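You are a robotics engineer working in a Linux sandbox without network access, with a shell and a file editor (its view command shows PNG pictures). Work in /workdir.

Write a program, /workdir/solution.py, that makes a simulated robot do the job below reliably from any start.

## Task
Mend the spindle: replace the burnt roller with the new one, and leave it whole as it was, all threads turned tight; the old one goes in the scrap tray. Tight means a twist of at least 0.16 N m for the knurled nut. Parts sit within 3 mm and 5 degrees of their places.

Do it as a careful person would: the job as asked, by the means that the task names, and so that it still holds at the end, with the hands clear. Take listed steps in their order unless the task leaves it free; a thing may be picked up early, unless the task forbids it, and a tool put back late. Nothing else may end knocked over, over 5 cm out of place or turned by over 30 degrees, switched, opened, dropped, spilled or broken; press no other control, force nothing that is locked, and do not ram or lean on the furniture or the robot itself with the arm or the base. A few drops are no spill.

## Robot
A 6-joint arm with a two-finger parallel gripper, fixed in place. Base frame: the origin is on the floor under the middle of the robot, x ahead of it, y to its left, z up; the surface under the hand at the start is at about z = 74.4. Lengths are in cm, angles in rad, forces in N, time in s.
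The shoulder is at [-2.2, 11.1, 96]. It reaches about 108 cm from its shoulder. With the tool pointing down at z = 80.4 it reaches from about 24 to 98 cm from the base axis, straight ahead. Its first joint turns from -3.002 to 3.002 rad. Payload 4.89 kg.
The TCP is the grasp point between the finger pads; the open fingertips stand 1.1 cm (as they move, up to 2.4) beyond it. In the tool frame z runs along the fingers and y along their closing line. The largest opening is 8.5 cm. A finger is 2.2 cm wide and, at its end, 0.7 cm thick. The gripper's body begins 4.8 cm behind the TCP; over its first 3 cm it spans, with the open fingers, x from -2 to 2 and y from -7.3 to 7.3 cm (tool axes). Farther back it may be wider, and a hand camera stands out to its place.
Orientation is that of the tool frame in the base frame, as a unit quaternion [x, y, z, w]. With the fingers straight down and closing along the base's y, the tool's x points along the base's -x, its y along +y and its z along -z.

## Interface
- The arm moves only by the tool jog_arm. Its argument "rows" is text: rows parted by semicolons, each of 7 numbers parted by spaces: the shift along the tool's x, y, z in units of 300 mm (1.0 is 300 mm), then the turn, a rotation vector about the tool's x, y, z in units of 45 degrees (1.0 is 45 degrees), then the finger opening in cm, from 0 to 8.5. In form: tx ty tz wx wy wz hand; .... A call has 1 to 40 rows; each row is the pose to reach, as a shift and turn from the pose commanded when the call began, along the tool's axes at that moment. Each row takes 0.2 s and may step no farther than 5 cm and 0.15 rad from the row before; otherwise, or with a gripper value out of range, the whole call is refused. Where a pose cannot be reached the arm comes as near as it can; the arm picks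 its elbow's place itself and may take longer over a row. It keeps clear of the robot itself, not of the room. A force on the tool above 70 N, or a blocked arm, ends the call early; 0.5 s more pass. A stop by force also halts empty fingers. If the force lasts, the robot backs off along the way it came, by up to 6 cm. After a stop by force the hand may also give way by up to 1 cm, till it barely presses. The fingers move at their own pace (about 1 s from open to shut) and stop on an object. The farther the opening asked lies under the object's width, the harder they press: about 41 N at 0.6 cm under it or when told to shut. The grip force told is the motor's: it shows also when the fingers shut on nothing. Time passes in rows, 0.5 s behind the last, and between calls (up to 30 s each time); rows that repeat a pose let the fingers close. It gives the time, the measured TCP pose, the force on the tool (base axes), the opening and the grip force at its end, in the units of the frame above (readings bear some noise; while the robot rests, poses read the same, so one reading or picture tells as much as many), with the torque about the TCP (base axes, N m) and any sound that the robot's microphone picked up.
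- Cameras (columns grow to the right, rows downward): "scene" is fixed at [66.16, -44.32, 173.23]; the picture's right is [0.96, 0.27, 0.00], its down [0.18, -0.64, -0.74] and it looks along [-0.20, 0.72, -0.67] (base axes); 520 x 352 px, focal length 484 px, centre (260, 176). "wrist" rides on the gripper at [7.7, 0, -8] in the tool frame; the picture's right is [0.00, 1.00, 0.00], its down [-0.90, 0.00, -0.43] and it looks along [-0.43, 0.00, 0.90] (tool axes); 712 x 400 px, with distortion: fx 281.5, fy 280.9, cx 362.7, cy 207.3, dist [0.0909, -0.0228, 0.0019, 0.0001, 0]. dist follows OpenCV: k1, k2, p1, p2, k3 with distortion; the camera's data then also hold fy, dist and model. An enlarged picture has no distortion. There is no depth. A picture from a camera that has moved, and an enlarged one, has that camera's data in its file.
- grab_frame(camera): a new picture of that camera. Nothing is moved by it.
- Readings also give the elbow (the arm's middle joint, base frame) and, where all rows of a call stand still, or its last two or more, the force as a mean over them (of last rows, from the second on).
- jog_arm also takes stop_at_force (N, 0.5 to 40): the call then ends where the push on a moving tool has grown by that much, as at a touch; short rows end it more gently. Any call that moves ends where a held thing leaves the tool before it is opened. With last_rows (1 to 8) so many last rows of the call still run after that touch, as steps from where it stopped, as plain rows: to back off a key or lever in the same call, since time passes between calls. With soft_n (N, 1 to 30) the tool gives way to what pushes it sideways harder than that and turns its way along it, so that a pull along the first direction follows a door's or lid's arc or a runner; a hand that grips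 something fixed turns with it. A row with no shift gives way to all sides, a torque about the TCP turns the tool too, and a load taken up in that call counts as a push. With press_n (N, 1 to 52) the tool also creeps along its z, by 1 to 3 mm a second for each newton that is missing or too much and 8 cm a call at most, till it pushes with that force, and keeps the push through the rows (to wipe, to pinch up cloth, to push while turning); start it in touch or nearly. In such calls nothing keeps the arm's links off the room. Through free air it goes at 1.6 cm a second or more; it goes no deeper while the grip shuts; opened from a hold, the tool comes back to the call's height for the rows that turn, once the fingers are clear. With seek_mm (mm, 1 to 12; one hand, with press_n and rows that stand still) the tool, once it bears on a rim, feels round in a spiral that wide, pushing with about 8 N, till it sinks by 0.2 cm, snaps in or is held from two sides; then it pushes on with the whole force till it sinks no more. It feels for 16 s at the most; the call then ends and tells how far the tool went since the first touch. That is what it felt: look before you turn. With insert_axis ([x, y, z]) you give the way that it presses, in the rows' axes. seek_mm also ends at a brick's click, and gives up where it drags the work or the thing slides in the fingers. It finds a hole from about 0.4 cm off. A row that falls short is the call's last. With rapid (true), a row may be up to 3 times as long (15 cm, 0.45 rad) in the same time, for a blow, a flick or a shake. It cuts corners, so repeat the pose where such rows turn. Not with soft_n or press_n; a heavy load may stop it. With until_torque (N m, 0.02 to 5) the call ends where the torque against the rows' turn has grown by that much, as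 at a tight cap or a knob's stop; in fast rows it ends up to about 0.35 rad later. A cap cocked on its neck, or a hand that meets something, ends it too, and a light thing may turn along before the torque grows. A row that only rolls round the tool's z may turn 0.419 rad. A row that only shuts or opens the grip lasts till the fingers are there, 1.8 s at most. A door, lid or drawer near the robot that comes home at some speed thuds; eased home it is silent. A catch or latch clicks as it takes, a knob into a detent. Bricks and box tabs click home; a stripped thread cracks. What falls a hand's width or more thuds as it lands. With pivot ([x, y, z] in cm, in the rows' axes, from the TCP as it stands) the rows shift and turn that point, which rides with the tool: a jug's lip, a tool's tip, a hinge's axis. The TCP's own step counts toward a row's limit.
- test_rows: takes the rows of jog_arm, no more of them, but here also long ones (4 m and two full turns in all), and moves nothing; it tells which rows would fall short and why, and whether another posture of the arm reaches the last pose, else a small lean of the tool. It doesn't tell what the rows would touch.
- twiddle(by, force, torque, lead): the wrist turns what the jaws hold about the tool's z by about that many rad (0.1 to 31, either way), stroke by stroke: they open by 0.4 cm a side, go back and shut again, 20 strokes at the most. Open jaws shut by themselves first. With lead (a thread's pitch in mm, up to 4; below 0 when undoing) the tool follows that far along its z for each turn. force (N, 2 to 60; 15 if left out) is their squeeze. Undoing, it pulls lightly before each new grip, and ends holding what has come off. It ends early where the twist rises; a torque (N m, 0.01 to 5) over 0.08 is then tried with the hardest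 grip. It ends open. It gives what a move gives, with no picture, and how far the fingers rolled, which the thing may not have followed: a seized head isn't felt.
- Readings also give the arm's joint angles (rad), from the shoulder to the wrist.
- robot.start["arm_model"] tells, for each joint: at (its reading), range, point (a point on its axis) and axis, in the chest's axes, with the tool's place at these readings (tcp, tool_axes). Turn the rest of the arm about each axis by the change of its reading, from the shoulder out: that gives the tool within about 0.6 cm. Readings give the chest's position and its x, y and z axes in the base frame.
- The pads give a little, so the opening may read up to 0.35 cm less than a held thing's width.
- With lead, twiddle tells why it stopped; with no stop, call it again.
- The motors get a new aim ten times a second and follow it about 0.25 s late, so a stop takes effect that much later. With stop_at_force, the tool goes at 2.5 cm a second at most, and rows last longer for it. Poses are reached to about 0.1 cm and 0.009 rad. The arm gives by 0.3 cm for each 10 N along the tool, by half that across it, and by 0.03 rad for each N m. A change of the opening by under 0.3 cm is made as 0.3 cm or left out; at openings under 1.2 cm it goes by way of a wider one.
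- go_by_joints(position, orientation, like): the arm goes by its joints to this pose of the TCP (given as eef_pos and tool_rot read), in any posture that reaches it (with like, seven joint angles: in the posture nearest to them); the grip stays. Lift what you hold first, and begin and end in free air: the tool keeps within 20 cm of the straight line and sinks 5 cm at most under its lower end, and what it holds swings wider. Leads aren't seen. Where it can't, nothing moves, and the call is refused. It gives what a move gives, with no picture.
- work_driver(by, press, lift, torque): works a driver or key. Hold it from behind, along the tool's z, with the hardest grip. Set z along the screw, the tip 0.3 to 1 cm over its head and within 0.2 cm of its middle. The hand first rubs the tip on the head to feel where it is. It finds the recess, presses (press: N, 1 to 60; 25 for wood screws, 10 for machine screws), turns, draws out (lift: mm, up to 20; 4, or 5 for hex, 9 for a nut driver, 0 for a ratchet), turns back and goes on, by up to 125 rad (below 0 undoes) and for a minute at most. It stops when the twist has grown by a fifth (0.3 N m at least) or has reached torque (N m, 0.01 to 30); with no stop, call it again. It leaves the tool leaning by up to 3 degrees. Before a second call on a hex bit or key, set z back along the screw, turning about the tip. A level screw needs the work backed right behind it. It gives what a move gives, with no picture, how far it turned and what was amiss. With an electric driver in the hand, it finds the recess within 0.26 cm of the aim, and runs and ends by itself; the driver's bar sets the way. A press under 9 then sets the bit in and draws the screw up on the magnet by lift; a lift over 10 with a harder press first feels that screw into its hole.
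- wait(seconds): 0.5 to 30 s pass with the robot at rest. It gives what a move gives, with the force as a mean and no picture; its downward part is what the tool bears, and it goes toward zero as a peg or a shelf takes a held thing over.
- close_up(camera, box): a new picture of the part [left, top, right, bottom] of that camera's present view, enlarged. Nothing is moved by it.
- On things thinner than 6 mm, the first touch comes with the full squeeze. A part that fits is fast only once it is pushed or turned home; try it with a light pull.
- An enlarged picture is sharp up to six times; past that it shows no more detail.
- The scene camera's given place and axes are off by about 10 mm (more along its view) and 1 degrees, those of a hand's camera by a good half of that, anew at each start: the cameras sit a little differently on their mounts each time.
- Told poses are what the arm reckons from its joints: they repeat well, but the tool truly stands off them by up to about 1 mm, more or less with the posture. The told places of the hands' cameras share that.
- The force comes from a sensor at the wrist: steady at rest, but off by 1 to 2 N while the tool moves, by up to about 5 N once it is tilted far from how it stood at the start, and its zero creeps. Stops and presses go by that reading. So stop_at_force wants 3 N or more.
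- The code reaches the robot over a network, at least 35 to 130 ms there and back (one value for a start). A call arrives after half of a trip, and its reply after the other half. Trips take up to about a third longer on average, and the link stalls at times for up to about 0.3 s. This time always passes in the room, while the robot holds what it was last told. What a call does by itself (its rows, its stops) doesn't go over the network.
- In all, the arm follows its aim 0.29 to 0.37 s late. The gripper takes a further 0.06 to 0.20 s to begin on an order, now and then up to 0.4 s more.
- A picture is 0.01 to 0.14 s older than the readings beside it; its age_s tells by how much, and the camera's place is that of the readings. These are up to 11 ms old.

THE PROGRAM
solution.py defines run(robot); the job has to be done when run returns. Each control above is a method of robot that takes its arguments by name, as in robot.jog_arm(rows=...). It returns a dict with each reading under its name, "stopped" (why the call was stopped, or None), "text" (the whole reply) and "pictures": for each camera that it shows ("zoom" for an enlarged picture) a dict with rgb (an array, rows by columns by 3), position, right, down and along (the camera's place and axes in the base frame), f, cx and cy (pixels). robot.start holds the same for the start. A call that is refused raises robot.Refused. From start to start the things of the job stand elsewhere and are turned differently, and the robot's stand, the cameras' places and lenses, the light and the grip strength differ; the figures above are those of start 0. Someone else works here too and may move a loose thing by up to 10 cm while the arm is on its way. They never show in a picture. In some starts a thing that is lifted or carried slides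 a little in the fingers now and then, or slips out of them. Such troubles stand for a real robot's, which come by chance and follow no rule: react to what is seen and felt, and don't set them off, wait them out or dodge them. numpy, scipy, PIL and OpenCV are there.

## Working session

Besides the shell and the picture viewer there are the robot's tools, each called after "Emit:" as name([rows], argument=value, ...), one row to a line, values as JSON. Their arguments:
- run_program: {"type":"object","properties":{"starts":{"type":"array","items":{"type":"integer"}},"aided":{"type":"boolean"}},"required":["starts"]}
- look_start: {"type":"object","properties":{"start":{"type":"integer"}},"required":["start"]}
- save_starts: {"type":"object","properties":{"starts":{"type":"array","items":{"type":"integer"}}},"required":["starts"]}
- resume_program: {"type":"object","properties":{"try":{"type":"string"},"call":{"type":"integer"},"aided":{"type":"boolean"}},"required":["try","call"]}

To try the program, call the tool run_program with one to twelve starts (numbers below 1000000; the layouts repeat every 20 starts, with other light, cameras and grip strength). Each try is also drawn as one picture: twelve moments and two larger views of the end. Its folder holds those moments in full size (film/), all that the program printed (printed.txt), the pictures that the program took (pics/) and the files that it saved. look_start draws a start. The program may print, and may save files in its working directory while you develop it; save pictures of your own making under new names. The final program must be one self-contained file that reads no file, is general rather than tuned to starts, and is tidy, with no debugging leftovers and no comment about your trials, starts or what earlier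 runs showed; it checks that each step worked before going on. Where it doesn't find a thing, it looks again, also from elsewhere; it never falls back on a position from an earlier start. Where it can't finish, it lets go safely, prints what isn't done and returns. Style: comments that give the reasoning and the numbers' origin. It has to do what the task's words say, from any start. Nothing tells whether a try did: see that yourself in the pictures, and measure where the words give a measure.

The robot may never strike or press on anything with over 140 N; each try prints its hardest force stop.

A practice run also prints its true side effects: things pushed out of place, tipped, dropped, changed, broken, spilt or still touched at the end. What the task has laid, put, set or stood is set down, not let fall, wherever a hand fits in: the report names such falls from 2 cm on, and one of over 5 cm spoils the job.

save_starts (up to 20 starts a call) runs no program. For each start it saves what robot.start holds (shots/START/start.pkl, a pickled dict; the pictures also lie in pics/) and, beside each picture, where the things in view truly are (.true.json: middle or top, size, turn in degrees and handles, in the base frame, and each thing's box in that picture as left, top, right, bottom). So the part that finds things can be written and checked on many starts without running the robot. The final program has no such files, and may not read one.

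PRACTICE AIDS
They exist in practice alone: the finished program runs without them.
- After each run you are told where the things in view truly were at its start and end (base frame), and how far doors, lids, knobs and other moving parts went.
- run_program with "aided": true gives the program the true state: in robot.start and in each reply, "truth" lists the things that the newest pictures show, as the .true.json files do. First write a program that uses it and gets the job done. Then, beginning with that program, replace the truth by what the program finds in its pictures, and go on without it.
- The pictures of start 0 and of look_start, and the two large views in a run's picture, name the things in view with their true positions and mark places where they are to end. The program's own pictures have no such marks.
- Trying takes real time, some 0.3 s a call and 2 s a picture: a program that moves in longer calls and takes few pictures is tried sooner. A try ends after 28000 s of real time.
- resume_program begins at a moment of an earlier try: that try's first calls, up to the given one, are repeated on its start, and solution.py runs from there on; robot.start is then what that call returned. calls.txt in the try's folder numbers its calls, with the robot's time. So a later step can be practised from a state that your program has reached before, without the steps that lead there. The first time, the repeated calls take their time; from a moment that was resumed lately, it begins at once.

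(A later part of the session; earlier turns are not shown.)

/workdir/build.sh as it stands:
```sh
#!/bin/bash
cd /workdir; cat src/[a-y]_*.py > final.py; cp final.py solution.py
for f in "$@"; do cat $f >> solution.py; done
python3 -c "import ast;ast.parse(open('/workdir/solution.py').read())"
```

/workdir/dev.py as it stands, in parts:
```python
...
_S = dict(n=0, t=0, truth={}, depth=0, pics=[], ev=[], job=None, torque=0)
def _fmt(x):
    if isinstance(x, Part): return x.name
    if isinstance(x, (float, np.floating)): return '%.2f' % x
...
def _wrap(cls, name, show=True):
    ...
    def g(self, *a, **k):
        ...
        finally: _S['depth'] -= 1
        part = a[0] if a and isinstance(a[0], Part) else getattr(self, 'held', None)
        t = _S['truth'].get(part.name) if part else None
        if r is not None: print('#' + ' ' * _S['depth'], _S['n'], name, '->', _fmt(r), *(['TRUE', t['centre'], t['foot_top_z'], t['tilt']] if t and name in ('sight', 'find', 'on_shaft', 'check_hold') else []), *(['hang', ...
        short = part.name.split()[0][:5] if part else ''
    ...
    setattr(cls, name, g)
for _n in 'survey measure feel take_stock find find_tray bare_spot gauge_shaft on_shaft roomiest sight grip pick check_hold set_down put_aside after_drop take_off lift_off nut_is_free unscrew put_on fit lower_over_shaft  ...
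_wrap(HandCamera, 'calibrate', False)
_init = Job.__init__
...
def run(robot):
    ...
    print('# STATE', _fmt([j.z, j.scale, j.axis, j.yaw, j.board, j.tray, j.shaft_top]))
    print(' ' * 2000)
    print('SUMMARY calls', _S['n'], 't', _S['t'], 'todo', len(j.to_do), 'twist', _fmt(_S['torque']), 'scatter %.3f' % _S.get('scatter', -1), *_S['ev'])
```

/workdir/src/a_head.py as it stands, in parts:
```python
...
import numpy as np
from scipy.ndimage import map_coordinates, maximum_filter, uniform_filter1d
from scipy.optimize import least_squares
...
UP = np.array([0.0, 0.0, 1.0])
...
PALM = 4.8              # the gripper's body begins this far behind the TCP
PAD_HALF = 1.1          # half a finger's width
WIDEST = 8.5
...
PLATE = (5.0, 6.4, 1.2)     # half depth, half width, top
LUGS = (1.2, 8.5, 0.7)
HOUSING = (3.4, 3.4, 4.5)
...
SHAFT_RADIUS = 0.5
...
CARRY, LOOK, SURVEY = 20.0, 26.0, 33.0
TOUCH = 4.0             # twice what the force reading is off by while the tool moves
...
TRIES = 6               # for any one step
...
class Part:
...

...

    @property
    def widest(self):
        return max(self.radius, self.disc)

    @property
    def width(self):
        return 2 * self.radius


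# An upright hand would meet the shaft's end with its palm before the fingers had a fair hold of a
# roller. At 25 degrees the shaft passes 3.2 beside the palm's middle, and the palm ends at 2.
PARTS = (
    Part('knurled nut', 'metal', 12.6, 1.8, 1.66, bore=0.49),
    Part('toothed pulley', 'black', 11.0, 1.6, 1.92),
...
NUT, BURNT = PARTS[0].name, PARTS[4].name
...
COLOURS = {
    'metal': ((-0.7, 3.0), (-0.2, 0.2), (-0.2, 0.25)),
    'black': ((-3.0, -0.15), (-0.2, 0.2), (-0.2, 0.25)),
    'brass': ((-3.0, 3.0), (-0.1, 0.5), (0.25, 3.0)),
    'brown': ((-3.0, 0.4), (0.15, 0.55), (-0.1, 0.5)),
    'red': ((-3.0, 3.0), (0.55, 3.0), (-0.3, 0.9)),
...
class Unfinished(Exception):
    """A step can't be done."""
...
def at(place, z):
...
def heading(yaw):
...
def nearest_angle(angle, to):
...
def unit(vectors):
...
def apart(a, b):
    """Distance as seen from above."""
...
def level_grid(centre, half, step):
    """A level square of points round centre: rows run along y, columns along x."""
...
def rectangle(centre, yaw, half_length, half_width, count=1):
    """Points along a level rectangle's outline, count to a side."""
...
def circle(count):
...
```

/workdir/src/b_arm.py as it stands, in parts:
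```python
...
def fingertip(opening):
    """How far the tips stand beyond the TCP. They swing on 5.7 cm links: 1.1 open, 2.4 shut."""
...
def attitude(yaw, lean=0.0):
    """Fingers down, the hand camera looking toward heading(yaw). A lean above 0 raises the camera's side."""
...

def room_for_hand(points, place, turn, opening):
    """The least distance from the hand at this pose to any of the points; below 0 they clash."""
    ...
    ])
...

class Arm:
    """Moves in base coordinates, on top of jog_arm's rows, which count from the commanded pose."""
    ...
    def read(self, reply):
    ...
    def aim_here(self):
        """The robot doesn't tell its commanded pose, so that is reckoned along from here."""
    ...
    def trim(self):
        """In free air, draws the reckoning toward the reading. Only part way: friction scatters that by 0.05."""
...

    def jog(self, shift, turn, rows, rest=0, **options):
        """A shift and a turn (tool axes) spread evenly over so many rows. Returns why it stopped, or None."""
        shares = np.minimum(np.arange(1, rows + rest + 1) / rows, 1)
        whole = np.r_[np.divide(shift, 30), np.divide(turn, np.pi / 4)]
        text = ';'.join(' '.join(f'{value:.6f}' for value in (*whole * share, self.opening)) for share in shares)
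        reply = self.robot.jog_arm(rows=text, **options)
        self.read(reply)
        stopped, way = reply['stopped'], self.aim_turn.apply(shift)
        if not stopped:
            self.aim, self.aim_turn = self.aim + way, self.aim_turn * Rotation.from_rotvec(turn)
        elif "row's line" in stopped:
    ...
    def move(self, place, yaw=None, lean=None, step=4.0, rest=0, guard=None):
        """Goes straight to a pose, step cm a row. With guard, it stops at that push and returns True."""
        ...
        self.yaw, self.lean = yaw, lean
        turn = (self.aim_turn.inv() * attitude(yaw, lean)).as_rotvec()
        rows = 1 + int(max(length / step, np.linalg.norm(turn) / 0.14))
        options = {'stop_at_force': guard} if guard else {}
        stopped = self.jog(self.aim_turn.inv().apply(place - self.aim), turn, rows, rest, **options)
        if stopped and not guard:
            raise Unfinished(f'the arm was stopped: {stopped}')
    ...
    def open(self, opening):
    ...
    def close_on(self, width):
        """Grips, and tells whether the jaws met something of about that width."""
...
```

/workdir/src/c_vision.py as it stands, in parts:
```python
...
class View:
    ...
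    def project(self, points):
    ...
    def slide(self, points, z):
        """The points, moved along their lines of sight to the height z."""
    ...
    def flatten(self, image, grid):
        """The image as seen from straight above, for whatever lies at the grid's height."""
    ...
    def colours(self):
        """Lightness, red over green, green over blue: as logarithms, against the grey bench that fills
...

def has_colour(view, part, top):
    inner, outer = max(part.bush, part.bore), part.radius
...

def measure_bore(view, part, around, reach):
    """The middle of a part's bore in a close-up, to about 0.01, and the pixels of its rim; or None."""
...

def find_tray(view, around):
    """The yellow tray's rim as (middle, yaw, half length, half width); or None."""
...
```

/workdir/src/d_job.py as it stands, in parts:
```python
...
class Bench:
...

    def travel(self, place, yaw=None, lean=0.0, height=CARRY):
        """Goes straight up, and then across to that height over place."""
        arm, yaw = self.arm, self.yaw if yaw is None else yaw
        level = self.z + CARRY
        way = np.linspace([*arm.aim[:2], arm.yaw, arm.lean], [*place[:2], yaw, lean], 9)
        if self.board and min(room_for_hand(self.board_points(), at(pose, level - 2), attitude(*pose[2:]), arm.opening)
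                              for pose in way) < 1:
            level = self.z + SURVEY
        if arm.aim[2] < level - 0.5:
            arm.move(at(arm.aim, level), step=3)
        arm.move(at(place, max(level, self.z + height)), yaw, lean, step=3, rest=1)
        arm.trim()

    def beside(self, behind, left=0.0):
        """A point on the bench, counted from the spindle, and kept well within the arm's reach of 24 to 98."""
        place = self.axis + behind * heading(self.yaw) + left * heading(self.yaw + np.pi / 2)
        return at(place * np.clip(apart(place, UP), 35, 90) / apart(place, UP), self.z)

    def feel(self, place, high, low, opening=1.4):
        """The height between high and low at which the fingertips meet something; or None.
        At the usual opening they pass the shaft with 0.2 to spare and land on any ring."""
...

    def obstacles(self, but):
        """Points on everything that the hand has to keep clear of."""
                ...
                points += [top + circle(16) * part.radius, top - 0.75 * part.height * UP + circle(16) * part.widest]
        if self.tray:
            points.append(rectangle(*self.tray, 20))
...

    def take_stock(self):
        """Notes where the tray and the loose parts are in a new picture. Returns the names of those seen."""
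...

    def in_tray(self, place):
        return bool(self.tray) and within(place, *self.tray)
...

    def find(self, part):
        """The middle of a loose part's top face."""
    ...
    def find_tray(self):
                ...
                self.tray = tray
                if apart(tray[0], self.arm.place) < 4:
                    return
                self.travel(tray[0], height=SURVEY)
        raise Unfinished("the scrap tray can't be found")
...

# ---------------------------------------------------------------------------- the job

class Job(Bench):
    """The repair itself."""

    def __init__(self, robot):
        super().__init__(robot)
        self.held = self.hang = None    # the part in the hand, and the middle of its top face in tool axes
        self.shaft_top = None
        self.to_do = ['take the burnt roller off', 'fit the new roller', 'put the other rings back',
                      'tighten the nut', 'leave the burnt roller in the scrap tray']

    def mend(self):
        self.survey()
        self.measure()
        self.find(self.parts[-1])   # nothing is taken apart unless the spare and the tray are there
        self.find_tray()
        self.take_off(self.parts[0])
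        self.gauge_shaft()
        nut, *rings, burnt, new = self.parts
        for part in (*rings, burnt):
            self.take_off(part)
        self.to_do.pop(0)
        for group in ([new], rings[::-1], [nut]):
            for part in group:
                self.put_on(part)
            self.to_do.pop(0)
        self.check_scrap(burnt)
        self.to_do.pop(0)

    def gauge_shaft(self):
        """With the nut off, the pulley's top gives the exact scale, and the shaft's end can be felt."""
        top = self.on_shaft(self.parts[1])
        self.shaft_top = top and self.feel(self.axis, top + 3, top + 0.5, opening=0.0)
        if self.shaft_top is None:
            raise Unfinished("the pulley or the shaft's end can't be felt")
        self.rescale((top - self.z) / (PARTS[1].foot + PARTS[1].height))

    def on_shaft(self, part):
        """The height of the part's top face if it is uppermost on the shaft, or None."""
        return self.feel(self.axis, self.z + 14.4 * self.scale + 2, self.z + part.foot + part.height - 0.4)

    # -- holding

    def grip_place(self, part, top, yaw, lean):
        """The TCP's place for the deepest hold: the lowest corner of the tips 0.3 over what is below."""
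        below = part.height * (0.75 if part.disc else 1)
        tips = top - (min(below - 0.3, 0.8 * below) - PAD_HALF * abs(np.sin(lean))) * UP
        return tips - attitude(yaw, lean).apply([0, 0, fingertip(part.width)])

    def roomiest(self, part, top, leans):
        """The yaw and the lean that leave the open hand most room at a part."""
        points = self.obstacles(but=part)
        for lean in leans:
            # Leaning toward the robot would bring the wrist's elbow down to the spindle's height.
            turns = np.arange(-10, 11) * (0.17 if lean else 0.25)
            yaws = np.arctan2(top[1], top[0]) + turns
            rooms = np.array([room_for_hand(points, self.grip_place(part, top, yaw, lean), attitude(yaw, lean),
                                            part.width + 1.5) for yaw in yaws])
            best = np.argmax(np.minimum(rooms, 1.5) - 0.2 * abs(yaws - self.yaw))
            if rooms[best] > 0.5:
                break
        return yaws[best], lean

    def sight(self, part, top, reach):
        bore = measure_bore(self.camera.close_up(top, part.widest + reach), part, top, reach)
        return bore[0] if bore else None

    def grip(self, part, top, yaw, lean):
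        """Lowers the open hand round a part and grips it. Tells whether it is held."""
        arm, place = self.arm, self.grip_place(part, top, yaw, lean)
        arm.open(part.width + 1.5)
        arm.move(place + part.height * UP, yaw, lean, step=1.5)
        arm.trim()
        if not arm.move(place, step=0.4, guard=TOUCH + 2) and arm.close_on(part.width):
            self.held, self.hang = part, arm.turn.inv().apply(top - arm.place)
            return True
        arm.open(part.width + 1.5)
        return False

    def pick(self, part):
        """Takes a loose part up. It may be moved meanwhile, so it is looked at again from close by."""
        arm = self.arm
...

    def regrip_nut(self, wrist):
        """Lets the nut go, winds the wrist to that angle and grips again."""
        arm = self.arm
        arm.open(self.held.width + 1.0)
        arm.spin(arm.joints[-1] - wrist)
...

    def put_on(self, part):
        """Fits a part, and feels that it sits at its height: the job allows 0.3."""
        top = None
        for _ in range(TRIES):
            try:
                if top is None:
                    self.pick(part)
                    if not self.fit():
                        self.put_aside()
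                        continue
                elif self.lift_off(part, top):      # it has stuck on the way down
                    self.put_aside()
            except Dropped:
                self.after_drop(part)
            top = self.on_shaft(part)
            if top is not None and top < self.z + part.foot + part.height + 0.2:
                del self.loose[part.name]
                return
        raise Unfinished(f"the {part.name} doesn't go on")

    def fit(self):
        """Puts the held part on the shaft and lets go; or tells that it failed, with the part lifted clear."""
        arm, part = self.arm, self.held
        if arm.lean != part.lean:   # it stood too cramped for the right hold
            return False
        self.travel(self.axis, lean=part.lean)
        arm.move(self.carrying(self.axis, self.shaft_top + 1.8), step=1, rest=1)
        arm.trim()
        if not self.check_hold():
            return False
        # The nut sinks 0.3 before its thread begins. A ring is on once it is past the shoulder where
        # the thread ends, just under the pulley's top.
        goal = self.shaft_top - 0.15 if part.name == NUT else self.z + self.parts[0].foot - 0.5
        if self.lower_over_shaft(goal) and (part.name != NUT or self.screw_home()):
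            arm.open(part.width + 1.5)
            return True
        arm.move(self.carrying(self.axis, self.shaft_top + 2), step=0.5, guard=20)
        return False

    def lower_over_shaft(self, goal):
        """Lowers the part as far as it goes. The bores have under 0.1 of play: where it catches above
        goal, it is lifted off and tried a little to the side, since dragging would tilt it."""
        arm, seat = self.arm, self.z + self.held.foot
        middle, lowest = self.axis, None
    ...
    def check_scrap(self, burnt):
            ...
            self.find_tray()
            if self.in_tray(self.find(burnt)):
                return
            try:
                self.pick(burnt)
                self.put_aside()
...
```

View /workdir/v/a.png

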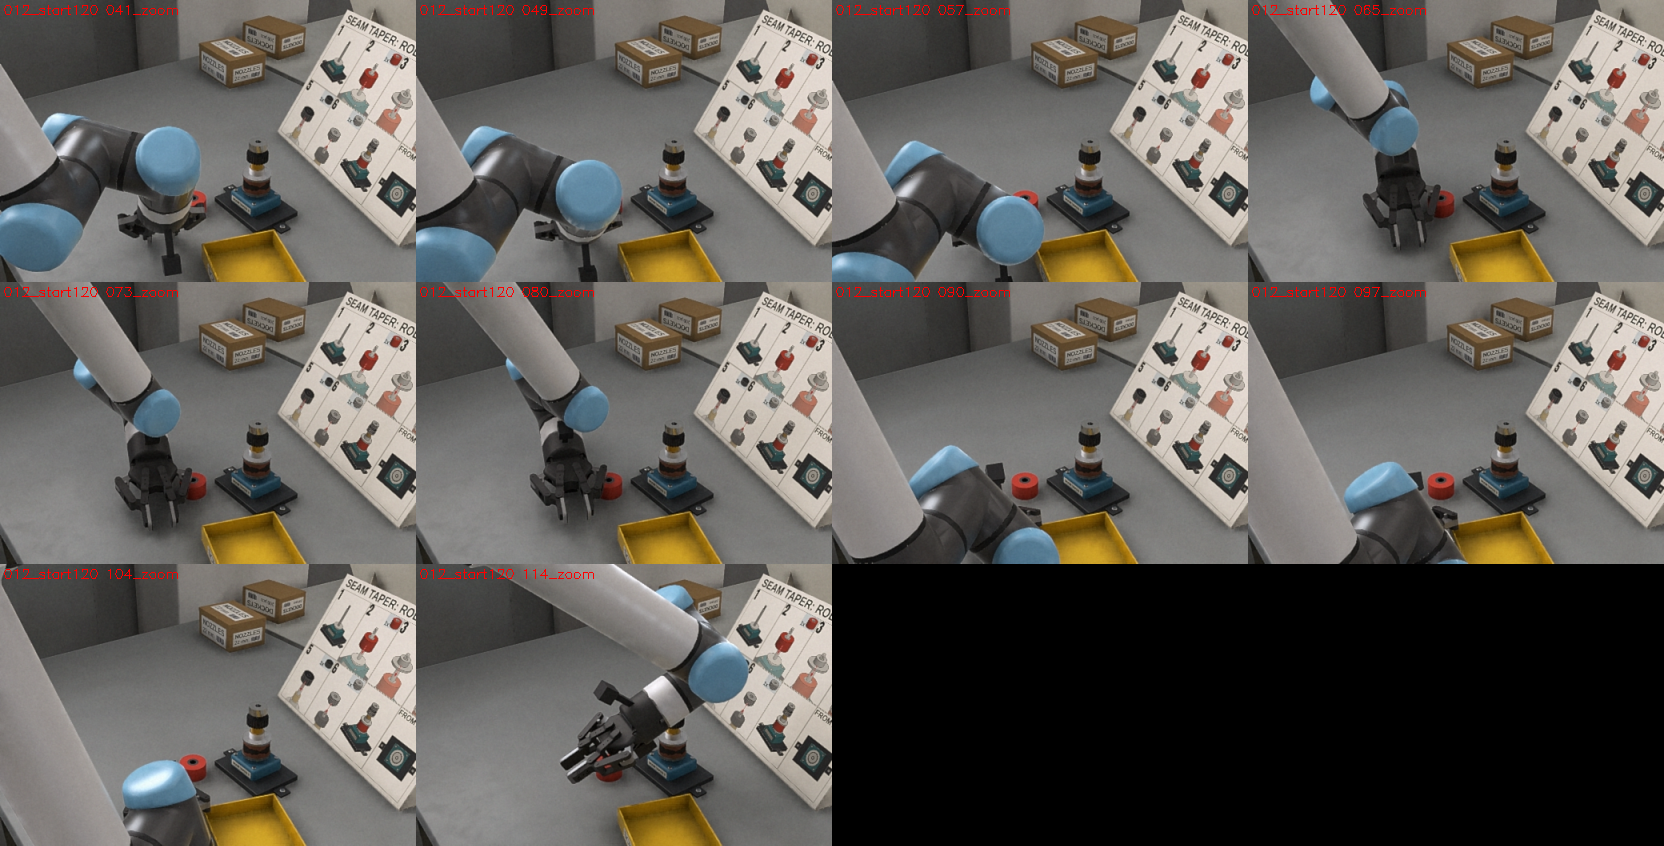

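```bash
cd /workdir && python3 - <<'E'
def sub(p,a,b,new):
    s=open(p).read(); i=s.index(a); j=s.index(b,i) if b else len(s); open(p,'w').write(s[:i]+new+s[j:])
def rep(p,a,b):
    s=open(p).read(); assert a in s,a; open(p,'w').write(s.replace(a,b))
open('ed.py','w').write('''def sub(p,a,b,new):
    s=open(p).read(); i=s.index(a); j=s.index(b,i) if b else len(s); open(p,'w').write(s[:i]+new+s[j:])
def rep(p,a,b):
    s=open(p).read(); assert a in s,a; open(p,'w').write(s.replace(a,b))
A,B,C,D,E='src/a_head.py','src/b_arm.py','src/c_vision.py','src/d_bench.py','src/e_job.py'
''')
import os
s=open('src/d_job.py').read(); i=s.index('# ---------------------------------------------------------------------------- the job')
open('src/d_bench.py','w').write(s[:i]); open('src/e_job.py','w').write(s[i:]); os.remove('src/d_job.py')
A,B,C,D,E='src/a_head.py','src/b_arm.py','src/c_vision.py','src/d_bench.py','src/e_job.py'
rep(A,'''    @property
    def width(self):
        return 2 * self.radius
''','''    @property
    def drums(self):
        """Its cylinders, each as (radius, start, end), counted down from the top face."""
        if self.disc:
            return [(self.radius, 0.0, 0.75 * self.height), (self.disc, 0.75 * self.height, self.height)]
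        return [(self.radius, 0.0, self.height)]

    def drop(self, axis):
        """How far its lowest point lies under the middle of its top face, when that faces along axis."""
        upness = np.clip(axis[..., 2], -1, 1)
        return np.max([depth * upness + radius * np.sqrt(1 - upness ** 2)
                       for radius, *depths in self.drums for depth in depths], 0)
''')
sub(B,'def room_for_hand','class Arm','''def room_for_hand(points, floor, place, turn, opening):
    """The least distance of the hand and wrist, at this pose, from the points and from the floor
    (which the pads may touch). Below 0 they clash."""
    tip, jaw = fingertip(opening), opening / 2
    boxes = np.array([
        [(-PAD_HALF, -jaw - 0.8, tip - 1.5), (PAD_HALF, jaw + 0.8, tip)],       # tips
        [(-PAD_HALF, -jaw - 1.5, tip - 4), (PAD_HALF, jaw + 1.5, tip - 1.5)],   # pads
        [(-2.0, -jaw - 3.1, -7.8), (2.0, jaw + 3.1, tip - 4)],                  # finger links
        [(-2.0, -6.4, -7.8), (2.0, 6.4, -PALM)],                                # knuckles
        [(-5.0, -6.4, -24.0), (5.0, 6.4, -7.8)],                                # body
        [(0.0, -2.5, -12.5), (9.7, 2.5, -7.1)],                                 # camera, which is tilted
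        [(0.0, -2.5, -12.5), (11.2, 2.5, -9.3)],
    ])
    local = turn.inv().apply(points - place)[:, None]
    outside = np.maximum(boxes[:, 0] - local, local - boxes[:, 1])
    from_boxes = np.linalg.norm(np.maximum(outside, 0), axis=-1) + np.minimum(outside.max(-1), 0)
    boxes_high = place[2] + (boxes[2:] * turn.inv().apply(UP)).min(1).sum(1)
    # The wrist's joints as balls. By the arm's model the last lies 24.2 up the tool, the next 10 toward
    # the robot, and the forearm ends 12.7 to the right of that. The arm's plane passes 9.9 off the base.
    last = place - turn.apply([0, 0, 24.2])
    bearing = np.arctan2(last[1], last[0]) - np.arcsin(min(9.9 / apart(last, UP), 1))
    left = heading(bearing + np.pi / 2)
    middle = last + 10 * unit(np.cross(left, turn.apply(UP)))
    balls = np.array([last, middle, middle - 12.7 * left, middle - 12.7 * left - 11 * heading(bearing) + 4 * UP])
    from_balls = np.r_[np.linalg.norm(points[:, None] - balls, axis=-1).min(0), balls[:, 2] - floor] - 7.0
    return min(from_boxes.min(), boxes_high.min() - floor, from_balls.min())


''')
rep(B,'''    def jog(self, shift, turn, rows, rest=0, **options):
        """A shift and a turn (tool axes) spread evenly over so many rows. Returns why it stopped, or None."""
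        shares = np.minimum(np.arange(1, rows + rest + 1) / rows, 1)
        whole = np.r_[np.divide(shift, 30), np.divide(turn, np.pi / 4)]
        text = ';'.join(' '.join(f'{value:.6f}' for value in (*whole * share, self.opening)) for share in shares)
        reply = self.robot.jog_arm(rows=text, **options)
''','''    def rows(self, shift, turn, count=1, rest=0):
        """A shift and a turn (tool axes) spread evenly over so many rows, and then some that stand still."""
        shares = np.minimum(np.arange(1, count + rest + 1) / count, 1)
        whole = np.r_[np.divide(shift, 30), np.divide(turn, np.pi / 4)]
        return ';'.join(' '.join(f'{value:.6f}' for value in (*whole * share, self.opening)) for share in shares)

    def way_to(self, place, yaw, lean):
        back = self.aim_turn.inv()
        return back.apply(place - self.aim), (back * attitude(yaw, lean)).as_rotvec()

    def reaches(self, place, yaw, lean):
        text = self.robot.test_rows(rows=self.rows(*self.way_to(place, yaw, lean)))['text']
        return 'fall short' not in text

    def jog(self, shift, turn, count, rest=0, **options):
        """Runs such rows. Returns why they were stopped, or None."""
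        reply = self.robot.jog_arm(rows=self.rows(shift, turn, count, rest), **options)
''')
rep(B,'''        turn = (self.aim_turn.inv() * attitude(yaw, lean)).as_rotvec()
        rows = 1 + int(max(length / step, np.linalg.norm(turn) / 0.14))
        options = {'stop_at_force': guard} if guard else {}
        stopped = self.jog(self.aim_turn.inv().apply(place - self.aim), turn, rows, rest, **options)
''','''        shift, turn = self.way_to(place, yaw, lean)
        count = 1 + int(max(length / step, np.linalg.norm(turn) / 0.14))
        stopped = self.jog(shift, turn, count, rest, **({'stop_at_force': guard} if guard else {}))
''')
rep(B,'''        if not stopped:
            self.aim, self.aim_turn =''','''        if 'out of reach' in reply['text']:
            self.aim_here()
        elif not stopped:
            self.aim, self.aim_turn =''')
sub(C,'def has_colour','def measure_bore','''def coloured_like(part, colours):
    low, high = np.transpose(COLOURS[part.colour])
    return ((colours > low) & (colours < high)).all(-1)


def has_colour(view, part, points, share):
    columns, rows = np.clip(view.project(points).round().astype(int), 0, view.size - 1).T
    return coloured_like(part, view.colours[rows, columns]).mean() > share


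def spot_upright(view, part, around, reach):
    """Likely places of an upright part's top face in a whole picture, as (score, place)."""
    grid, scores = outline_match(view, part, around, reach, 0.12)
    outer, depth, _ = part.drums[-1]
    inner = part.radius if part.disc else max(part.bush, part.bore)
    face = circle(24) * np.linspace(inner + 0.2, outer - 0.2, 3)[:, None, None] - depth * UP
    return [(scores[index], grid[index]) for index in peaks(scores, 0.5, 15, 12)
            if has_colour(view, part, grid[index] + face, 0.7)]


def contour(part, tops, axes, eye):
    """Short strokes along the edges of a part that show from eye, for many poses at once:
    their starts and their ends, each as poses x strokes x 3."""
    tops, axes = tops[:, None], axes[:, None]
    sight = unit(eye - tops)
    facing = (axes * sight).sum(-1, keepdims=True)
    side = unit(np.cross(axes, sight))
    angles = np.linspace(0, 2 * np.pi, 33)[:, None]
    spokes = np.cos(angles) * side + np.sin(angles) * np.cross(side, axes)      # the first half is toward the eye
    lines = [tops - np.where(facing > 0, 0, part.height) * axes + radius * spokes
             for radius in (part.bore, part.bush) if radius]
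    for radius, start, end in part.drums:
        near, far = (tops - np.where(facing > 0, *ends) * axes for ends in ((start, end), (end, start)))
        flank = near + np.linspace(0, 1, 6)[:, None] * (far - near)
        hidden = (radius < part.widest) & (facing < -0.5)   # a hub behind its disc shrinks to nothing
        lines += [np.where(hidden, tops, line) for line in (near + radius * spokes, far + radius * spokes[:, :17],
                                                            flank + radius * side, flank - radius * side)]
    return (np.concatenate([line[:, :-1] for line in lines], 1), np.concatenate([line[:, 1:] for line in lines], 1))


class EdgeMap:
    """A picture's edges round a place, for matching a part that may lie any way up."""
    STEP = 0.12

    def __init__(self, view, part, around):
        self.view, self.part = view, part
        self.grid = level_grid(around, part.widest + 4, self.STEP)
        self.edges = view.edges(self.grid)

    def strokes(self, tops, axes):
        """The contour's strokes: their cells (rows, columns), and their normals weighted by their lengths."""
        starts, ends = ((self.view.slide(points, self.grid[0, 0, 2]) - self.grid[0, 0]) @ [1, 1j, 0] / self.STEP
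                        for points in contour(self.part, tops, axes, self.view.eye))
        lengths, middles = abs(ends - starts), (starts + ends) / 2
        normals = -np.exp(2j * np.angle(ends - starts)) * lengths / lengths.sum(1, keepdims=True)
        return np.array([middles.imag, middles.real]), normals

    def scores(self, tops, axes):
        cells, normals = self.strokes(tops, axes)
        return (map_coordinates(self.edges, cells, order=1) * normals.conj()).real.sum(1)

    def guesses(self, floor):
        """For axes about 15 degrees apart, the place on the floor where the part fits best: tops, axes."""
        tilts = np.radians(np.arange(0, 181 if self.part.disc else 91, 15))
        axes = np.concatenate([circle(max(1, round(24 * np.sin(tilt)))) * np.sin(tilt) + np.cos(tilt) * UP
                               for tilt in tilts])
        middle = len(self.grid) // 2
        tops = self.grid[middle, middle] + axes * self.part.height / 2
        tops[:, 2] = floor + self.part.drop(axes)
        cells, normals = self.strokes(tops, axes)
        spectrum = np.fft.fft2(self.edges, (128, 128))
        shifts = np.arange(-20, 21)     # 2.4 cm either way
        for top, (rows, columns), weights in zip(tops, cells.round().astype(int).swapaxes(0, 1) % 128, normals):
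            kernel = np.zeros((128, 128), complex)
            np.add.at(kernel, (rows, columns), weights)
            match = np.fft.ifft2(spectrum * np.fft.fft2(kernel).conj()).real[np.ix_(shifts, shifts)]
            top[:2] += shifts[list(np.unravel_index(match.argmax(), match.shape)[::-1])] * self.STEP
        return tops, axes


def spot_fallen(view, part, around, ruled_out):
    """Likely places, in a whole picture, of a part that may lie any way up; the best first."""
    step = 0.15
    grid = level_grid(around + part.height * UP, 30, step)
    near_colour = cv2.dilate(np.uint8(coloured_like(part, view.flatten(view.colours, grid))), np.ones((5, 5)))
    edges = view.edges(grid) * near_colour * (view.project(grid)[..., 1] < 0.64 * view.size[1])     # not the fingers
    # Edges of all directions close together mark a small thing; along a straight edge the two terms cancel.
    blur = 0.8 * part.widest / step
    busy = gaussian_filter(abs(edges), blur) - abs(gaussian_filter(edges, blur))
    places = [grid[index] for index in peaks(busy, 0.03, 13, 60) if not ruled_out(grid[index])]
    found = []
    for place in places[:10]:
        edge_map = EdgeMap(view, part, place)
        tops, axes = edge_map.guesses(around[2])
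        scores = edge_map.scores(tops, axes)
        best = [scores.argmax()]
        middle = (tops - axes * part.height / 2)[best][0]
        body = middle + 0.8 * (contour(part, tops[best], axes[best], view.eye)[0] - middle)
        if scores.max() > 0.35 and has_colour(view, part, body, 0.35):
            found.append((scores.max(), middle))
    return [middle for _, middle in sorted(found, key=lambda match: -match[0])]


def fit_pose(views, part, around, floor):
    """The pose that suits close-ups from several sides best: its score, the top face's middle, the axis."""
    maps = [EdgeMap(view, part, around) for view in views]

    def scores(tops, axes):
        return np.mean([edge_map.scores(tops, axes) for edge_map in maps], 0)

    # The first view leaves the height open, as the part may rest on something. The others settle it.
    tops, axes = maps[0].guesses(floor)
    lifted = np.array([views[0].slide(tops, tops[:, 2:] + lift) for lift in np.arange(0, 5, 0.3)])
    table = np.array([scores(tops, axes) for tops in lifted])
    random, fits = np.random.default_rng(0), []
    for index in np.argsort(-table.max(0))[:5]:
        top, axis = lifted[table[:, index].argmax(), index], axes[index]
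        for spread in np.geomspace(0.15, 0.02, 12):
            tried = top + spread * random.normal(size=(60, 3)), unit(axis + spread * random.normal(size=(60, 3)))
            best = np.argsort(-scores(*tried))[:5]
            top, axis = tried[0][best].mean(0), unit(tried[1][best].mean(0))
        fits.append((scores(top[None], axis[None])[0], top, axis))
    return max(fits, key=lambda fit: fit[0])


''')
rep(A,'import map_coordinates','import gaussian_filter, map_coordinates')
sub(D,'    def travel(','    def beside','''    def travel(self, place, yaw=None, lean=0.0, height=CARRY):
        """Goes straight up, and then across to that height over place; higher if the leaflet is in the way."""
        arm, yaw = self.arm, self.yaw if yaw is None else yaw
        level = self.z + CARRY
        # Far leans are for the two ends only: on the way they would swing the wrist about.
        first, last = np.clip([arm.lean, lean], 0, 0.5)
        way = np.linspace([*arm.aim[:2], arm.yaw, first], [*place[:2], yaw, last], 9)
        if self.board and min(room_for_hand(self.board_points(), self.z, at(pose, level - 2), attitude(*pose[2:]),
                                            arm.opening) for pose in way) < 1:
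            level = self.z + SURVEY
        if arm.aim[2] < level - 0.5:
            arm.move(at(arm.aim, level), step=3)
        if arm.lean != first:
            arm.move(arm.aim, lean=first)
        arm.move(at(place, max(level, self.z + height)), yaw, last, step=3, rest=1)
        if lean != last:
            arm.move(arm.aim, lean=lean)
        arm.trim()

''')
sub(D,'    def take_stock','    def in_tray','''    def take_stock(self, view):
        """Notes where the loose parts that stand upright are in a picture, and returns those."""
        matches = [(score, part.name, top) for part in self.parts if part.name in self.loose
                   for score, top in spot_upright(view, part, at(self.arm.place, self.z + part.height), 28)
                   if not self.screened(view, top)]
        seen = {}
        for _, name, top in sorted(matches, key=lambda match: -match[0]):
            if name not in seen and all(apart(top, other) > 1.5 for other in seen.values()):
                seen[name] = view.slide(top, top[2] + self.floor_at(top) - self.z)
        self.loose.update(seen)
        return seen

''')
sub(D,'    def find(self','    def find_tray','''    def find(self, part, closely=False):
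        """The middle of a loose part's top face, and its axis. A part that seems to stand upright
        is taken to do so, unless closely is set."""
        dismissed = []
        for _ in self.look_round(self.loose.setdefault(part.name, self.beside(-8)), CARRY):
            self.arm.open(WIDEST)
            view = self.camera.frame()
            others = self.take_stock(view)
            places = [others.pop(part.name)] if part.name in others else []
            if places and not closely:
                return places[0], UP
            places += spot_fallen(view, part, at(self.arm.place, self.z), lambda place: self.screened(view, place)
                                  or any(apart(place, other) < 1.5 for other in others.values()))
            for place in places[:4]:
                if all(apart(place, other) > 1.5 for other in [*dismissed, *others.values()]):
                    pose = self.inspect(part, place)
                    if pose:
                        self.loose[part.name] = pose[0]
                        return pose
                    dismissed.append(place)
        raise Unfinished(f"the {part.name} can't be found")

    def inspect(self, part, place):
        """Looks at a place from above and from both sides. Returns the part's pose there, or None."""
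        views = []
        for behind, left in ((4, 0), (-1, 10), (-1, -10)):
            self.travel(place + behind * heading(self.yaw) + left * heading(self.yaw + np.pi / 2))
            views.append(self.camera.close_up(place, part.widest + 3.5))
        score, top, axis = fit_pose(views, part, place, self.z)
        if score < 0.5:
            return None
        if axis[2] < 0 and not part.disc:   # a plain ring is the same either way up
            top, axis = top - part.height * axis, -axis
        return top, np.sign(axis[2]) * UP if abs(axis[2]) > np.cos(0.14) else axis

''')
sub(E,'# -----','class Job','''# ---------------------------------------------------------------------------- the job

class Hold:
    """A way to grip a part whose top faces along axis: across it, or by its two faces."""

    def __init__(self, part, axis, yaw, lean, by_faces=False):
        self.part, self.yaw, self.lean = part, yaw, lean
        upright = axis[2] == 1
        radius, start, end = part.drums[0 if upright else -1]
        middle = (start + end) / 2
        self.width = end - start if by_faces else 2 * radius
        self.gap = self.width + 1.5
        # The pads go as far past the drum's middle as leaves 0.3 under their lowest corner. In a leaning
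        # hand that middle lies toward this corner, which lets them go deeper.
        free = (middle if upright else part.drop(axis) - middle * axis[2]) - 0.3
        aside = 0.7 * np.sin(lean)
        depth = min((free - (PAD_HALF - abs(aside)) * abs(np.sin(lean))) / np.cos(lean), 1.0)
        in_hand = attitude(yaw, lean).inv().apply(axis)
        self.hang = np.array([-aside, 0, fingertip(self.width) - depth]) + middle * in_hand     # TCP to top face
        # Leaning the hand turns the part toward upright; it settles by itself from what tilt is left.
        # The camera reaches the bench at a lean of about -0.9 and the gripper's body at 1.2, or a
        # little later with a wide disc on edge under the fingers.
        tilt = np.arctan2(axis @ heading(yaw), axis[2])
        if tilt > (2.5 if part.disc else 1.2):
            tilt -= 2 * np.pi if part.disc else np.pi
        self.end_lean = lean if upright or by_faces else np.clip(lean - tilt, -0.75, 1.25 if part.disc else 1.1)
        end_axis = UP if upright else attitude(yaw, self.end_lean).apply(in_hand)
        self.drop = part.drop(end_axis)
        end_tilt = np.arccos(np.clip(end_axis[2] if part.disc else abs(end_axis[2]), -1, 1))
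        self.rights_it = end_tilt < (1.25 if part.disc else 0.8)    # 0.1 short of where it would topple
        self.fit_for_shaft = upright and lean == part.lean

    def place(self, top):
        """The TCP's place for taking the part up."""
        return top - attitude(self.yaw, self.lean).apply(self.hang)

    def carrying(self, place, z, yaw):
        """The TCP's place that brings the part's lowest point to the height z over place."""
        return at(place, z + self.drop) - attitude(yaw, self.end_lean).apply(self.hang)


def yaws_at(place):
    """Yaws all round, as far as the wrist turns there."""
    return np.arctan2(place[1], place[0]) + np.arange(-2.6, 2.3, 0.13)


def holds_for(part, top, axis):
    if abs(axis[2]) == 1:
        leans = (0.0, 0.44) if axis[2] > 0 else (0.0, 0.44, -0.75)
        return [Hold(part, axis, yaw, lean) for yaw in yaws_at(top) for lean in leans]
    middle = yaws_at(top).mean()
    yaws = nearest_angle(np.arctan2(axis[1], axis[0]) + np.arange(4) * np.pi / 2, middle)
    return [Hold(part, axis, yaw, lean, by_faces=quarter % 2) for quarter, yaw in enumerate(yaws)
            for lean in (0.0, -0.44, 0.44, -0.75)
            if abs(yaw - middle) < 2.7 and (quarter % 2 == 0 or abs(axis[2]) < 0.35)]


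''')
rep(E,"        self.held = self.hang = None    # the part in the hand, and the middle of its top face in tool axes\n","        self.hold = None    # the latest grip\n")
sub(E,'    # -- holding','    def regrip_nut','''    # -- holding

    def choose(self, part, options):
        """The best of (cost, place, yaw, lean, opening) that the arm reaches: its index, and its room.
        Room up to 0.6 outweighs any cost; more is merely nice."""
        points = self.obstacles(but=part)
        rooms = np.array([room_for_hand(points, self.z, place, attitude(yaw, lean), opening)
                          for _, place, yaw, lean, opening in options])
        costs = [cost + 0.2 * abs(yaw - self.yaw) for cost, _, yaw, _, _ in options]
        for index in np.argsort(costs - 10 * np.minimum(rooms, 0.6) - np.minimum(rooms, 1.5))[:25]:
            _, place, yaw, lean, _ = options[index]
            if rooms[index] < -1.0:
                break
            if self.arm.reaches(at(place, self.z + CARRY + 2), yaw, lean) and self.arm.reaches(place, yaw, lean):
                return index, rooms[index]
        raise Unfinished(f'there is no room for the hand at the {part.name}')

    def approach(self, holds, top):
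        """Takes the hand to over a part, turned for the best of these holds, and returns that."""
        index, room = self.choose(holds[0].part, [
            (2 * (not hold.fit_for_shaft) + 2 * (not hold.rights_it) + abs(hold.lean),
             hold.place(top), hold.yaw, hold.lean, hold.gap) for hold in holds])
        hold = holds[index]
        hold.gap -= np.clip(0.6 - 2 * room, 0, 0.9)     # in a tight spot the jaws open less
        self.travel(hold.place(top), hold.yaw, hold.lean)
        self.arm.open(hold.gap)
        return hold

    def sight(self, part, top, reach):
        bore = measure_bore(self.camera.close_up(top, part.widest + reach), part, top, reach)
        return bore[0] if bore else None

    def grip(self, hold, top):
        """Lowers the open hand round a part and grips it. Tells whether it is held."""
        arm, place, self.hold = self.arm, hold.place(top), hold
        blocked = arm.move(place + hold.part.height * UP, step=0.5, guard=TOUCH + 2)
        if not blocked:
            arm.trim()
            arm.move(place, step=0.4, guard=TOUCH + 2)
        if arm.place[2] < place[2] + 0.4 and arm.close_on(hold.width):
            hold.hang = arm.turn.inv().apply(top - arm.place) * (1, 0, 1)   # the jaws centre it between them
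            return True
        arm.open(hold.gap)
        return False

    def pick(self, part, fallen):
        """Takes a loose part up. It may be moved meanwhile, so it is looked at again from close by."""
        arm = self.arm
        for attempt in range(TRIES):
            top, axis = self.find(part, closely=fallen or attempt > 0)
            hold = self.approach(holds_for(part, top, axis), top)
            arm.move(hold.place(top) + 5 * UP, step=2, rest=1)  # still higher than the tray's rim or any part
            if hold.fit_for_shaft:
                seen = self.sight(part, top, 1.5)
                if seen is None and attempt < 2:
                    continue
                top = top if seen is None else seen
            if not self.grip(hold, top):
                continue
            if hold.fit_for_shaft:      # the jaws may have nudged it
                seen = self.sight(part, top, 0.8)
                hold.fit_for_shaft = seen is not None and apart(seen, top) < 0.3
                hold.hang = arm.turn.inv().apply((top if seen is None else seen) - arm.place)
            return
        raise Unfinished(f"the {part.name} can't be picked up")

    def carrying(self, place, z):
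        return self.hold.carrying(place, z, self.arm.yaw)

    def foot_height(self):
        return (self.arm.place + self.arm.turn.apply(self.hold.hang))[2] - self.hold.drop

    def carry_over(self, place, z):
        """Carries the held part to over place, with the hand turned to have room when it stands at z."""
        hold, yaws = self.hold, yaws_at(place)
        index, _ = self.choose(hold.part, [(0, hold.carrying(place, z, yaw), yaw, hold.end_lean, hold.gap)
                                           for yaw in yaws])
        self.travel(hold.carrying(place, z, yaws[index]), yaws[index], hold.end_lean)

    def check_hold(self):
        """Looks whether an upright part has slid down in the fingers, and allows for that.
        Tells whether it still sits well enough to go on."""
        arm, part = self.arm, self.hold.part
        top = arm.place + arm.turn.apply(self.hold.hang)
        view = self.camera.close_up(top, part.widest + 1.0)
        for guess in (0.0, 0.5, 1.0):
            bore = measure_bore(view, part, top - guess * UP, 0.5)
            if bore:
                sight = view.slide(bore[0], top[2] - np.arange(0, 1.6, 0.01)[:, None])
                slid = sight[apart(sight, top).argmin()]
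                now = slid if slid[2] < top[2] - 0.15 else sight[0]     # less may as well be a sideways shift
                self.hold.hang = arm.turn.inv().apply(now - arm.place)
                return bool(apart(now, top) < 0.15)
        return False

    def set_down(self, place, floor):
        """Lowers the held part until it stands, and lets go. Tells whether it did."""
        arm, hold = self.arm, self.hold
        arm.move(self.carrying(place, floor + 5), step=2)
        landed = (arm.move(self.carrying(place, floor + 1.2), step=0.4, guard=TOUCH)
                  or arm.move(self.carrying(place, floor - 0.8), step=0.15, guard=TOUCH))
        if hold.lean != hold.end_lean:      # it may pivot in the fingers, or they may land first
            landed = self.foot_height() < floor + 2
        elif landed and self.foot_height() > floor + 0.9:   # either it has slid, or something is in the way
            self.check_hold()
            landed = self.foot_height() < floor + 0.9
        if landed:
            arm.open(hold.width + 1.5)
            self.loose[hold.part.name] = at(place, floor + hold.part.height)
        return bool(landed)

    def put_aside(self):
        """Stands the held part on the bench, or in the tray if it is the burnt roller, held upright."""
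        hold = self.hold
        for _ in range(TRIES):
            place = self.find_tray() if hold.part.name == BURNT and hold.upright else self.bare_spot()
            self.carry_over(place, self.floor_at(place))
            if self.set_down(place, self.floor_at(place)):
                return
        raise Unfinished(f"the {hold.part.name} can't be set down")

    def after_drop(self, part):
        """Lets a fallen part come to rest. The search for it will begin under the hand."""
        self.loose[part.name] = at(self.arm.place, self.z + part.height)
        self.robot.wait(seconds=2)
        self.arm.open(self.hold.gap)

    # -- taking apart

    def take_off(self, part):
        for _ in range(TRIES):
            try:
                top = self.on_shaft(part)
                if top is None:
                    self.pick(part, fallen=True)
                elif not self.lift_off(part, top):
                    continue
                self.put_aside()
                if self.hold.upright:
                    return
            except Dropped:
                self.after_drop(part)
        raise Unfinished(f"the {part.name} doesn't come off")

    def lift_off(self, part, top):
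        """Draws the uppermost part off the shaft. Tells whether it is in the hand."""
        arm, top = self.arm, at(self.axis, top)
        hold = self.approach([Hold(part, UP, yaw, part.lean) for yaw in yaws_at(top)], top)
        arm.move(hold.place(top) + part.height * UP, step=1.5)
        if not self.grip(hold, top):
            return False
        if part.name == NUT:
            self.unscrew()
        # A ring that binds is let go and gripped anew, not forced.
        if arm.move(self.carrying(self.axis, self.z + 12.6 * self.scale + 2.5), step=0.5, guard=20):
            arm.open(hold.gap)
            return False
        self.loose[part.name] = at(self.axis, self.z)
        return True

''')
rep(E,"upright = axis[2] == 1","self.upright = upright = axis[2] == 1")
sub(E,'    def put_on','    def lower_over_shaft','''    def put_on(self, part):
        """Fits a part, and feels that it sits at its height: the job allows 0.3."""
        top = None
        for attempt in range(TRIES + 2):
            try:
                if top is None:
                    self.pick(part, fallen=attempt > 0)
                    if not (self.hold.fit_for_shaft and self.fit()):
                        self.put_aside()    # where it can be gripped better
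                        continue
                elif self.lift_off(part, top):      # it has stuck on the way down
                    self.put_aside()
            except Dropped:
                self.after_drop(part)
            top = self.on_shaft(part)
            if top is not None and top < self.z + part.foot + part.height + 0.2:
                del self.loose[part.name]
                return
        raise Unfinished(f"the {part.name} doesn't go on")

    def fit(self):
        """Puts the held part on the shaft and lets go; or tells that it failed, with the part lifted clear."""
        arm, part = self.arm, self.hold.part
        self.carry_over(self.axis, self.z + part.foot)
        arm.move(self.carrying(self.axis, self.shaft_top + 1.8), step=1, rest=1)
        arm.trim()
        if not self.check_hold():
            return False
        # The nut sinks 0.3 before its thread begins. A ring is on once it is past the shoulder where
        # the thread ends, just under the pulley's top.
        goal = self.shaft_top - 0.15 if part.name == NUT else self.z + self.parts[0].foot - 0.5
        if self.lower_over_shaft(goal) and (part.name != NUT or self.screw_home()):
            arm.open(self.hold.width + 1.5)
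            return True
        arm.move(self.carrying(self.axis, self.shaft_top + 2), step=0.5, guard=20)
        return False

''')
s=open(E).read().replace('self.held.width','self.hold.width').replace('self.held.foot','self.hold.part.foot').replace("self.in_tray(self.find(burnt))","self.in_tray(self.find(burnt)[0])").replace("self.pick(burnt)","self.pick(burnt, fallen=True)"); open(E,'w').write(s)
rep(D,'''                if apart(tray[0], self.arm.place) < 4:
                    return
''','''                if apart(tray[0], self.arm.place) < 4:
                    return tray[0]
''')
sub(D,'    def obstacles','        if self.tray:','''    def obstacles(self, but, at_spindle):
        """Points on everything that the hand has to keep clear of. At the spindle, its holds see to the stack."""
        points = [rectangle(self.axis + top * UP, self.yaw, depth, width, 16)
                  for depth, width, top in np.multiply((PLATE, LUGS, HOUSING), self.scale)]
        if not at_spindle:
            points += [self.axis + z * UP + circle(6) * SHAFT_RADIUS for z in np.arange(5, 15) * self.scale]
        for part in self.parts:
            top = self.loose.get(part.name, self.axis + (part.foot + part.height) * UP)
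            if part.name != but.name and (part.name in self.loose or not at_spindle):
                points += [top - start * UP + circle(16) * radius for radius, start, _ in part.drums]
''')
rep(E,"points = self.obstacles(but=part)","points = self.obstacles(but=part, at_spindle=apart(options[0][1], self.axis) < 2)")
E
cat > dev_drop.py <<'E'

# ---- development: practise righting parts that were let fall on purpose
def _mend(self):
    self.survey(); self.measure(); self.find(self.parts[-1]); self.find_tray()
    self.take_off(self.parts[0]); self.gauge_shaft()
    for p in self.parts[1:4]: self.take_off(p)
    rng = np.random.default_rng(int(self.axis[0] * 1000) + SEED)
    lost = set()
    for k in ORDER:
        p = self.parts[k]
        if k in lost: continue
        try:
            for i in range(4):
                self.pick(p, fallen=i > 0)
                if self.hold.upright: break
                self.put_aside()
            a = rng.uniform(-1.2, 1.2); r = rng.choice([1.5, 3, 4.5, 6.5, 12])
            if k == 3 and rng.random() < 0.7: r = rng.uniform(1.2, 2.2)
            self.travel(self.beside(-r * np.cos(a), r * np.sin(a)), self.yaw + rng.uniform(-1, 1), rng.choice([0, 0.5, 1.1]))
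            self.arm.open(7); self.after_drop(p); self.robot.grab_frame(camera='scene')
            t = _S['truth'][p.name]; _S['ev'].append(f"[{t['tilt']},{apart(t['centre'], self.axis):.0f}cm]")
            for i in range(4):
                top, axis = self.find(p, closely=True)
                if axis[2] == 1 and apart(top, self.axis) > 12: break
                self.pick(p, fallen=True); self.put_aside()
            _S['ev'].append(f'ok{i}')
        except Dropped: self.after_drop(p)
        except Unfinished as e:
            print('# FAIL', e); _S['ev'].append(f'FAIL@{_S["n"]} {e}'); lost.add(k); self.withdraw()
Job.mend = _mend
SEED, ORDER = 0, [5, 0, 1, 2, 3, 5, 0, 1, 2, 3]
E
python3 - <<'E'
from ed import *
rep('dev.py',"getattr(self, 'held', None)","getattr(getattr(self, 'hold', None), 'part', None)")
rep('dev.py',"['hang', self.hang]","['hang', self.hold.hang]")
rep('dev.py',"'sight', 'find',","'sight', 'find', 'inspect',")
rep('dev.py',"on_shaft roomiest","on_shaft inspect")
rep('dev.py',"_wrap(HandCamera","_wrap(Job, 'approach', False); _wrap(Job, 'choose', False)\n_fp = fit_pose\ndef fit_pose(*a):\n    r = _fp(*a); print('#', _S['n'], 'fit_pose', _fmt(r)); return r\n_wrap(HandCamera")
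rep('dev.py',"    if isinstance(x, Part)","    if isinstance(x, View): return ''\n    if isinstance(x, Hold): return 'Hold' + _fmt([x.yaw, x.lean, x.end_lean, x.width, x.rights_it])\n    if isinstance(x, Part)")
rep('dev.py',"    print(' ' * 2000)\n","    print(' ' * 2500)\n")
E
./build.sh dev.py dev_drop.py
```

```text
(no output)
```

Emit:
run_program(starts=[125,126], aided=true)

```text
start 125: the program ran to its end; ended at 28 s after 17 calls; force stops 0; side effects: none; picture: runs/013_start125/film.png
truly, at the start (base frame, cm): new roller middle [53.4, 44.5, 76.3], turned -124.0 degrees; guide flange middle [59.6, 31.9, 83.5], turned -49.0 degrees; brass spacer middle [59.6, 31.9, 85.1], turned -49.0 degrees; toothed pulley middle [59.6, 31.9, 86.7], turned -49.0 degrees; knurled nut middle [59.6, 31.9, 88.5], turned -158.0 degrees; burnt roller middle [59.6, 31.9, 81.3], turned -49.0 degrees; scrap tray top [73.6, 14.0, 75.2], turned -65.0 degrees; scrap tray middle [73.6, 14.0, 76.4], turned -65.0 degrees; leaflet middle [76.0, 47.7, 88.1], turned -48.0 degrees
truly, at the end (base frame, cm): new roller middle [53.4, 44.5, 76.3], turned -124.0 degrees; guide flange middle [59.6, 31.9, 83.5], turned -49.0 degrees; brass spacer middle [59.6, 31.9, 85.1], turned -49.0 degrees; toothed pulley middle [59.6, 31.9, 86.7], turned -49.0 degrees; knurled nut middle [59.6, 31.9, 88.5], turned -158.0 degrees; burnt roller middle [59.6, 31.9, 81.3], turned -49.0 degrees; scrap tray top [73.6, 14.0, 75.2], turned -65.0 degrees; leaflet middle [76.0, 47.7, 88.1], turned -48.0 degrees; scrap tray middle [73.6, 14.0, 76.4], turned -65.0 degrees
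                                                                                                                                                                                                                                                                                                                                                                                                                                                                                                                                                                                                                                                                                                                                                                                                                                                                                                                                                                                                                                                                                                                                                                                                                                                                                                                                                                                                                                                                                                                                                                                                                                                                                                                                                                                                                                                                                                                                                                                                                                                                                                                                                                                                                          
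SUMMARY calls 17 t 28.3 todo 5 twist 0 scatter -1.000 CRASH self.find_tray()
                   ~~~~~~~~~~~~^^
  File "solution.py", line 1364, in g
    try: r = f(self, *a, **k)
             ~^^^^^^^^^^^^^^^
  File "solution.py", line 771, in measure
    arm.open(nut.width + 2.5)
             ^^^^^^^^^
AttributeError: 'Part' object has no attribute 'width'

start 126: the program ran to its end; ended at 31 s after 17 calls; force stops 0; side effects: none; picture: runs/013_start126/film.png
truly, at the start (base frame, cm): new roller middle [41.7, 52.7, 75.9], turned -45.0 degrees; guide flange middle [56.8, 53.8, 83.0], turned -35.0 degrees; toothed pulley middle [56.8, 53.8, 86.2], turned -35.0 degrees; knurled nut middle [56.8, 53.8, 87.9], turned -35.0 degrees; burnt roller middle [56.8, 53.8, 80.9], turned -35.0 degrees; scrap tray top [71.0, 35.6, 74.9], turned -2.0 degrees
truly, at the end (base frame, cm): new roller middle [41.7, 52.7, 75.9], turned -45.0 degrees; guide flange middle [56.8, 53.8, 83.0], turned -35.0 degrees; toothed pulley middle [56.8, 53.8, 86.2], turned -35.0 degrees; knurled nut middle [56.8, 53.8, 87.9], turned -35.0 degrees; burnt roller middle [56.8, 53.8, 80.9], turned -35.0 degrees; scrap tray top [71.0, 35.6, 74.9], turned -2.0 degrees; scrap tray middle [71.0, 35.6, 75.9], turned -2.0 degrees; leaflet middle [73.2, 75.5, 87.8], turned -23.0 degrees
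                                                                                                                                                                                                                                                                                                                                                                                                                                                                                                                                                                                                                                                                                                                                                                                                                                                                                                                                                                                                                                                                                                                                                                                                                                                                                                                                                                                                                                                                                                                                                                                                                                                                                                                                                                                                                                                                                                                                                                                                                                                                                                                                                                                                                          
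SUMMARY calls 17 t 30.5 todo 5 twist 0 scatter -1.000 CRASH self.find_tray()
                   ~~~~~~~~~~~~^^
  File "solution.py", line 1364, in g
    try: r = f(self, *a, **k)
             ~^^^^^^^^^^^^^^^
  File "solution.py", line 771, in measure
    arm.open(nut.width + 2.5)
             ^^^^^^^^^
AttributeError: 'Part' object has no attribute 'width'
```

```bash
cd /workdir && sed -i 's/nut.width + 2.5/2 * nut.radius + 2.5/' src/d_bench.py && grep -n 'part.width\|\.held\b' src/*.py; ./build.sh dev.py dev_drop.py; wc -l src/*; python3 -m pyflakes final.py 2>&1 | head
```

```text
  160 src/a_head.py
  141 src/b_arm.py
  382 src/c_vision.py
  234 src/d_bench.py
  408 src/e_job.py
 1325 total
python3.13: No module named pyflakes
```

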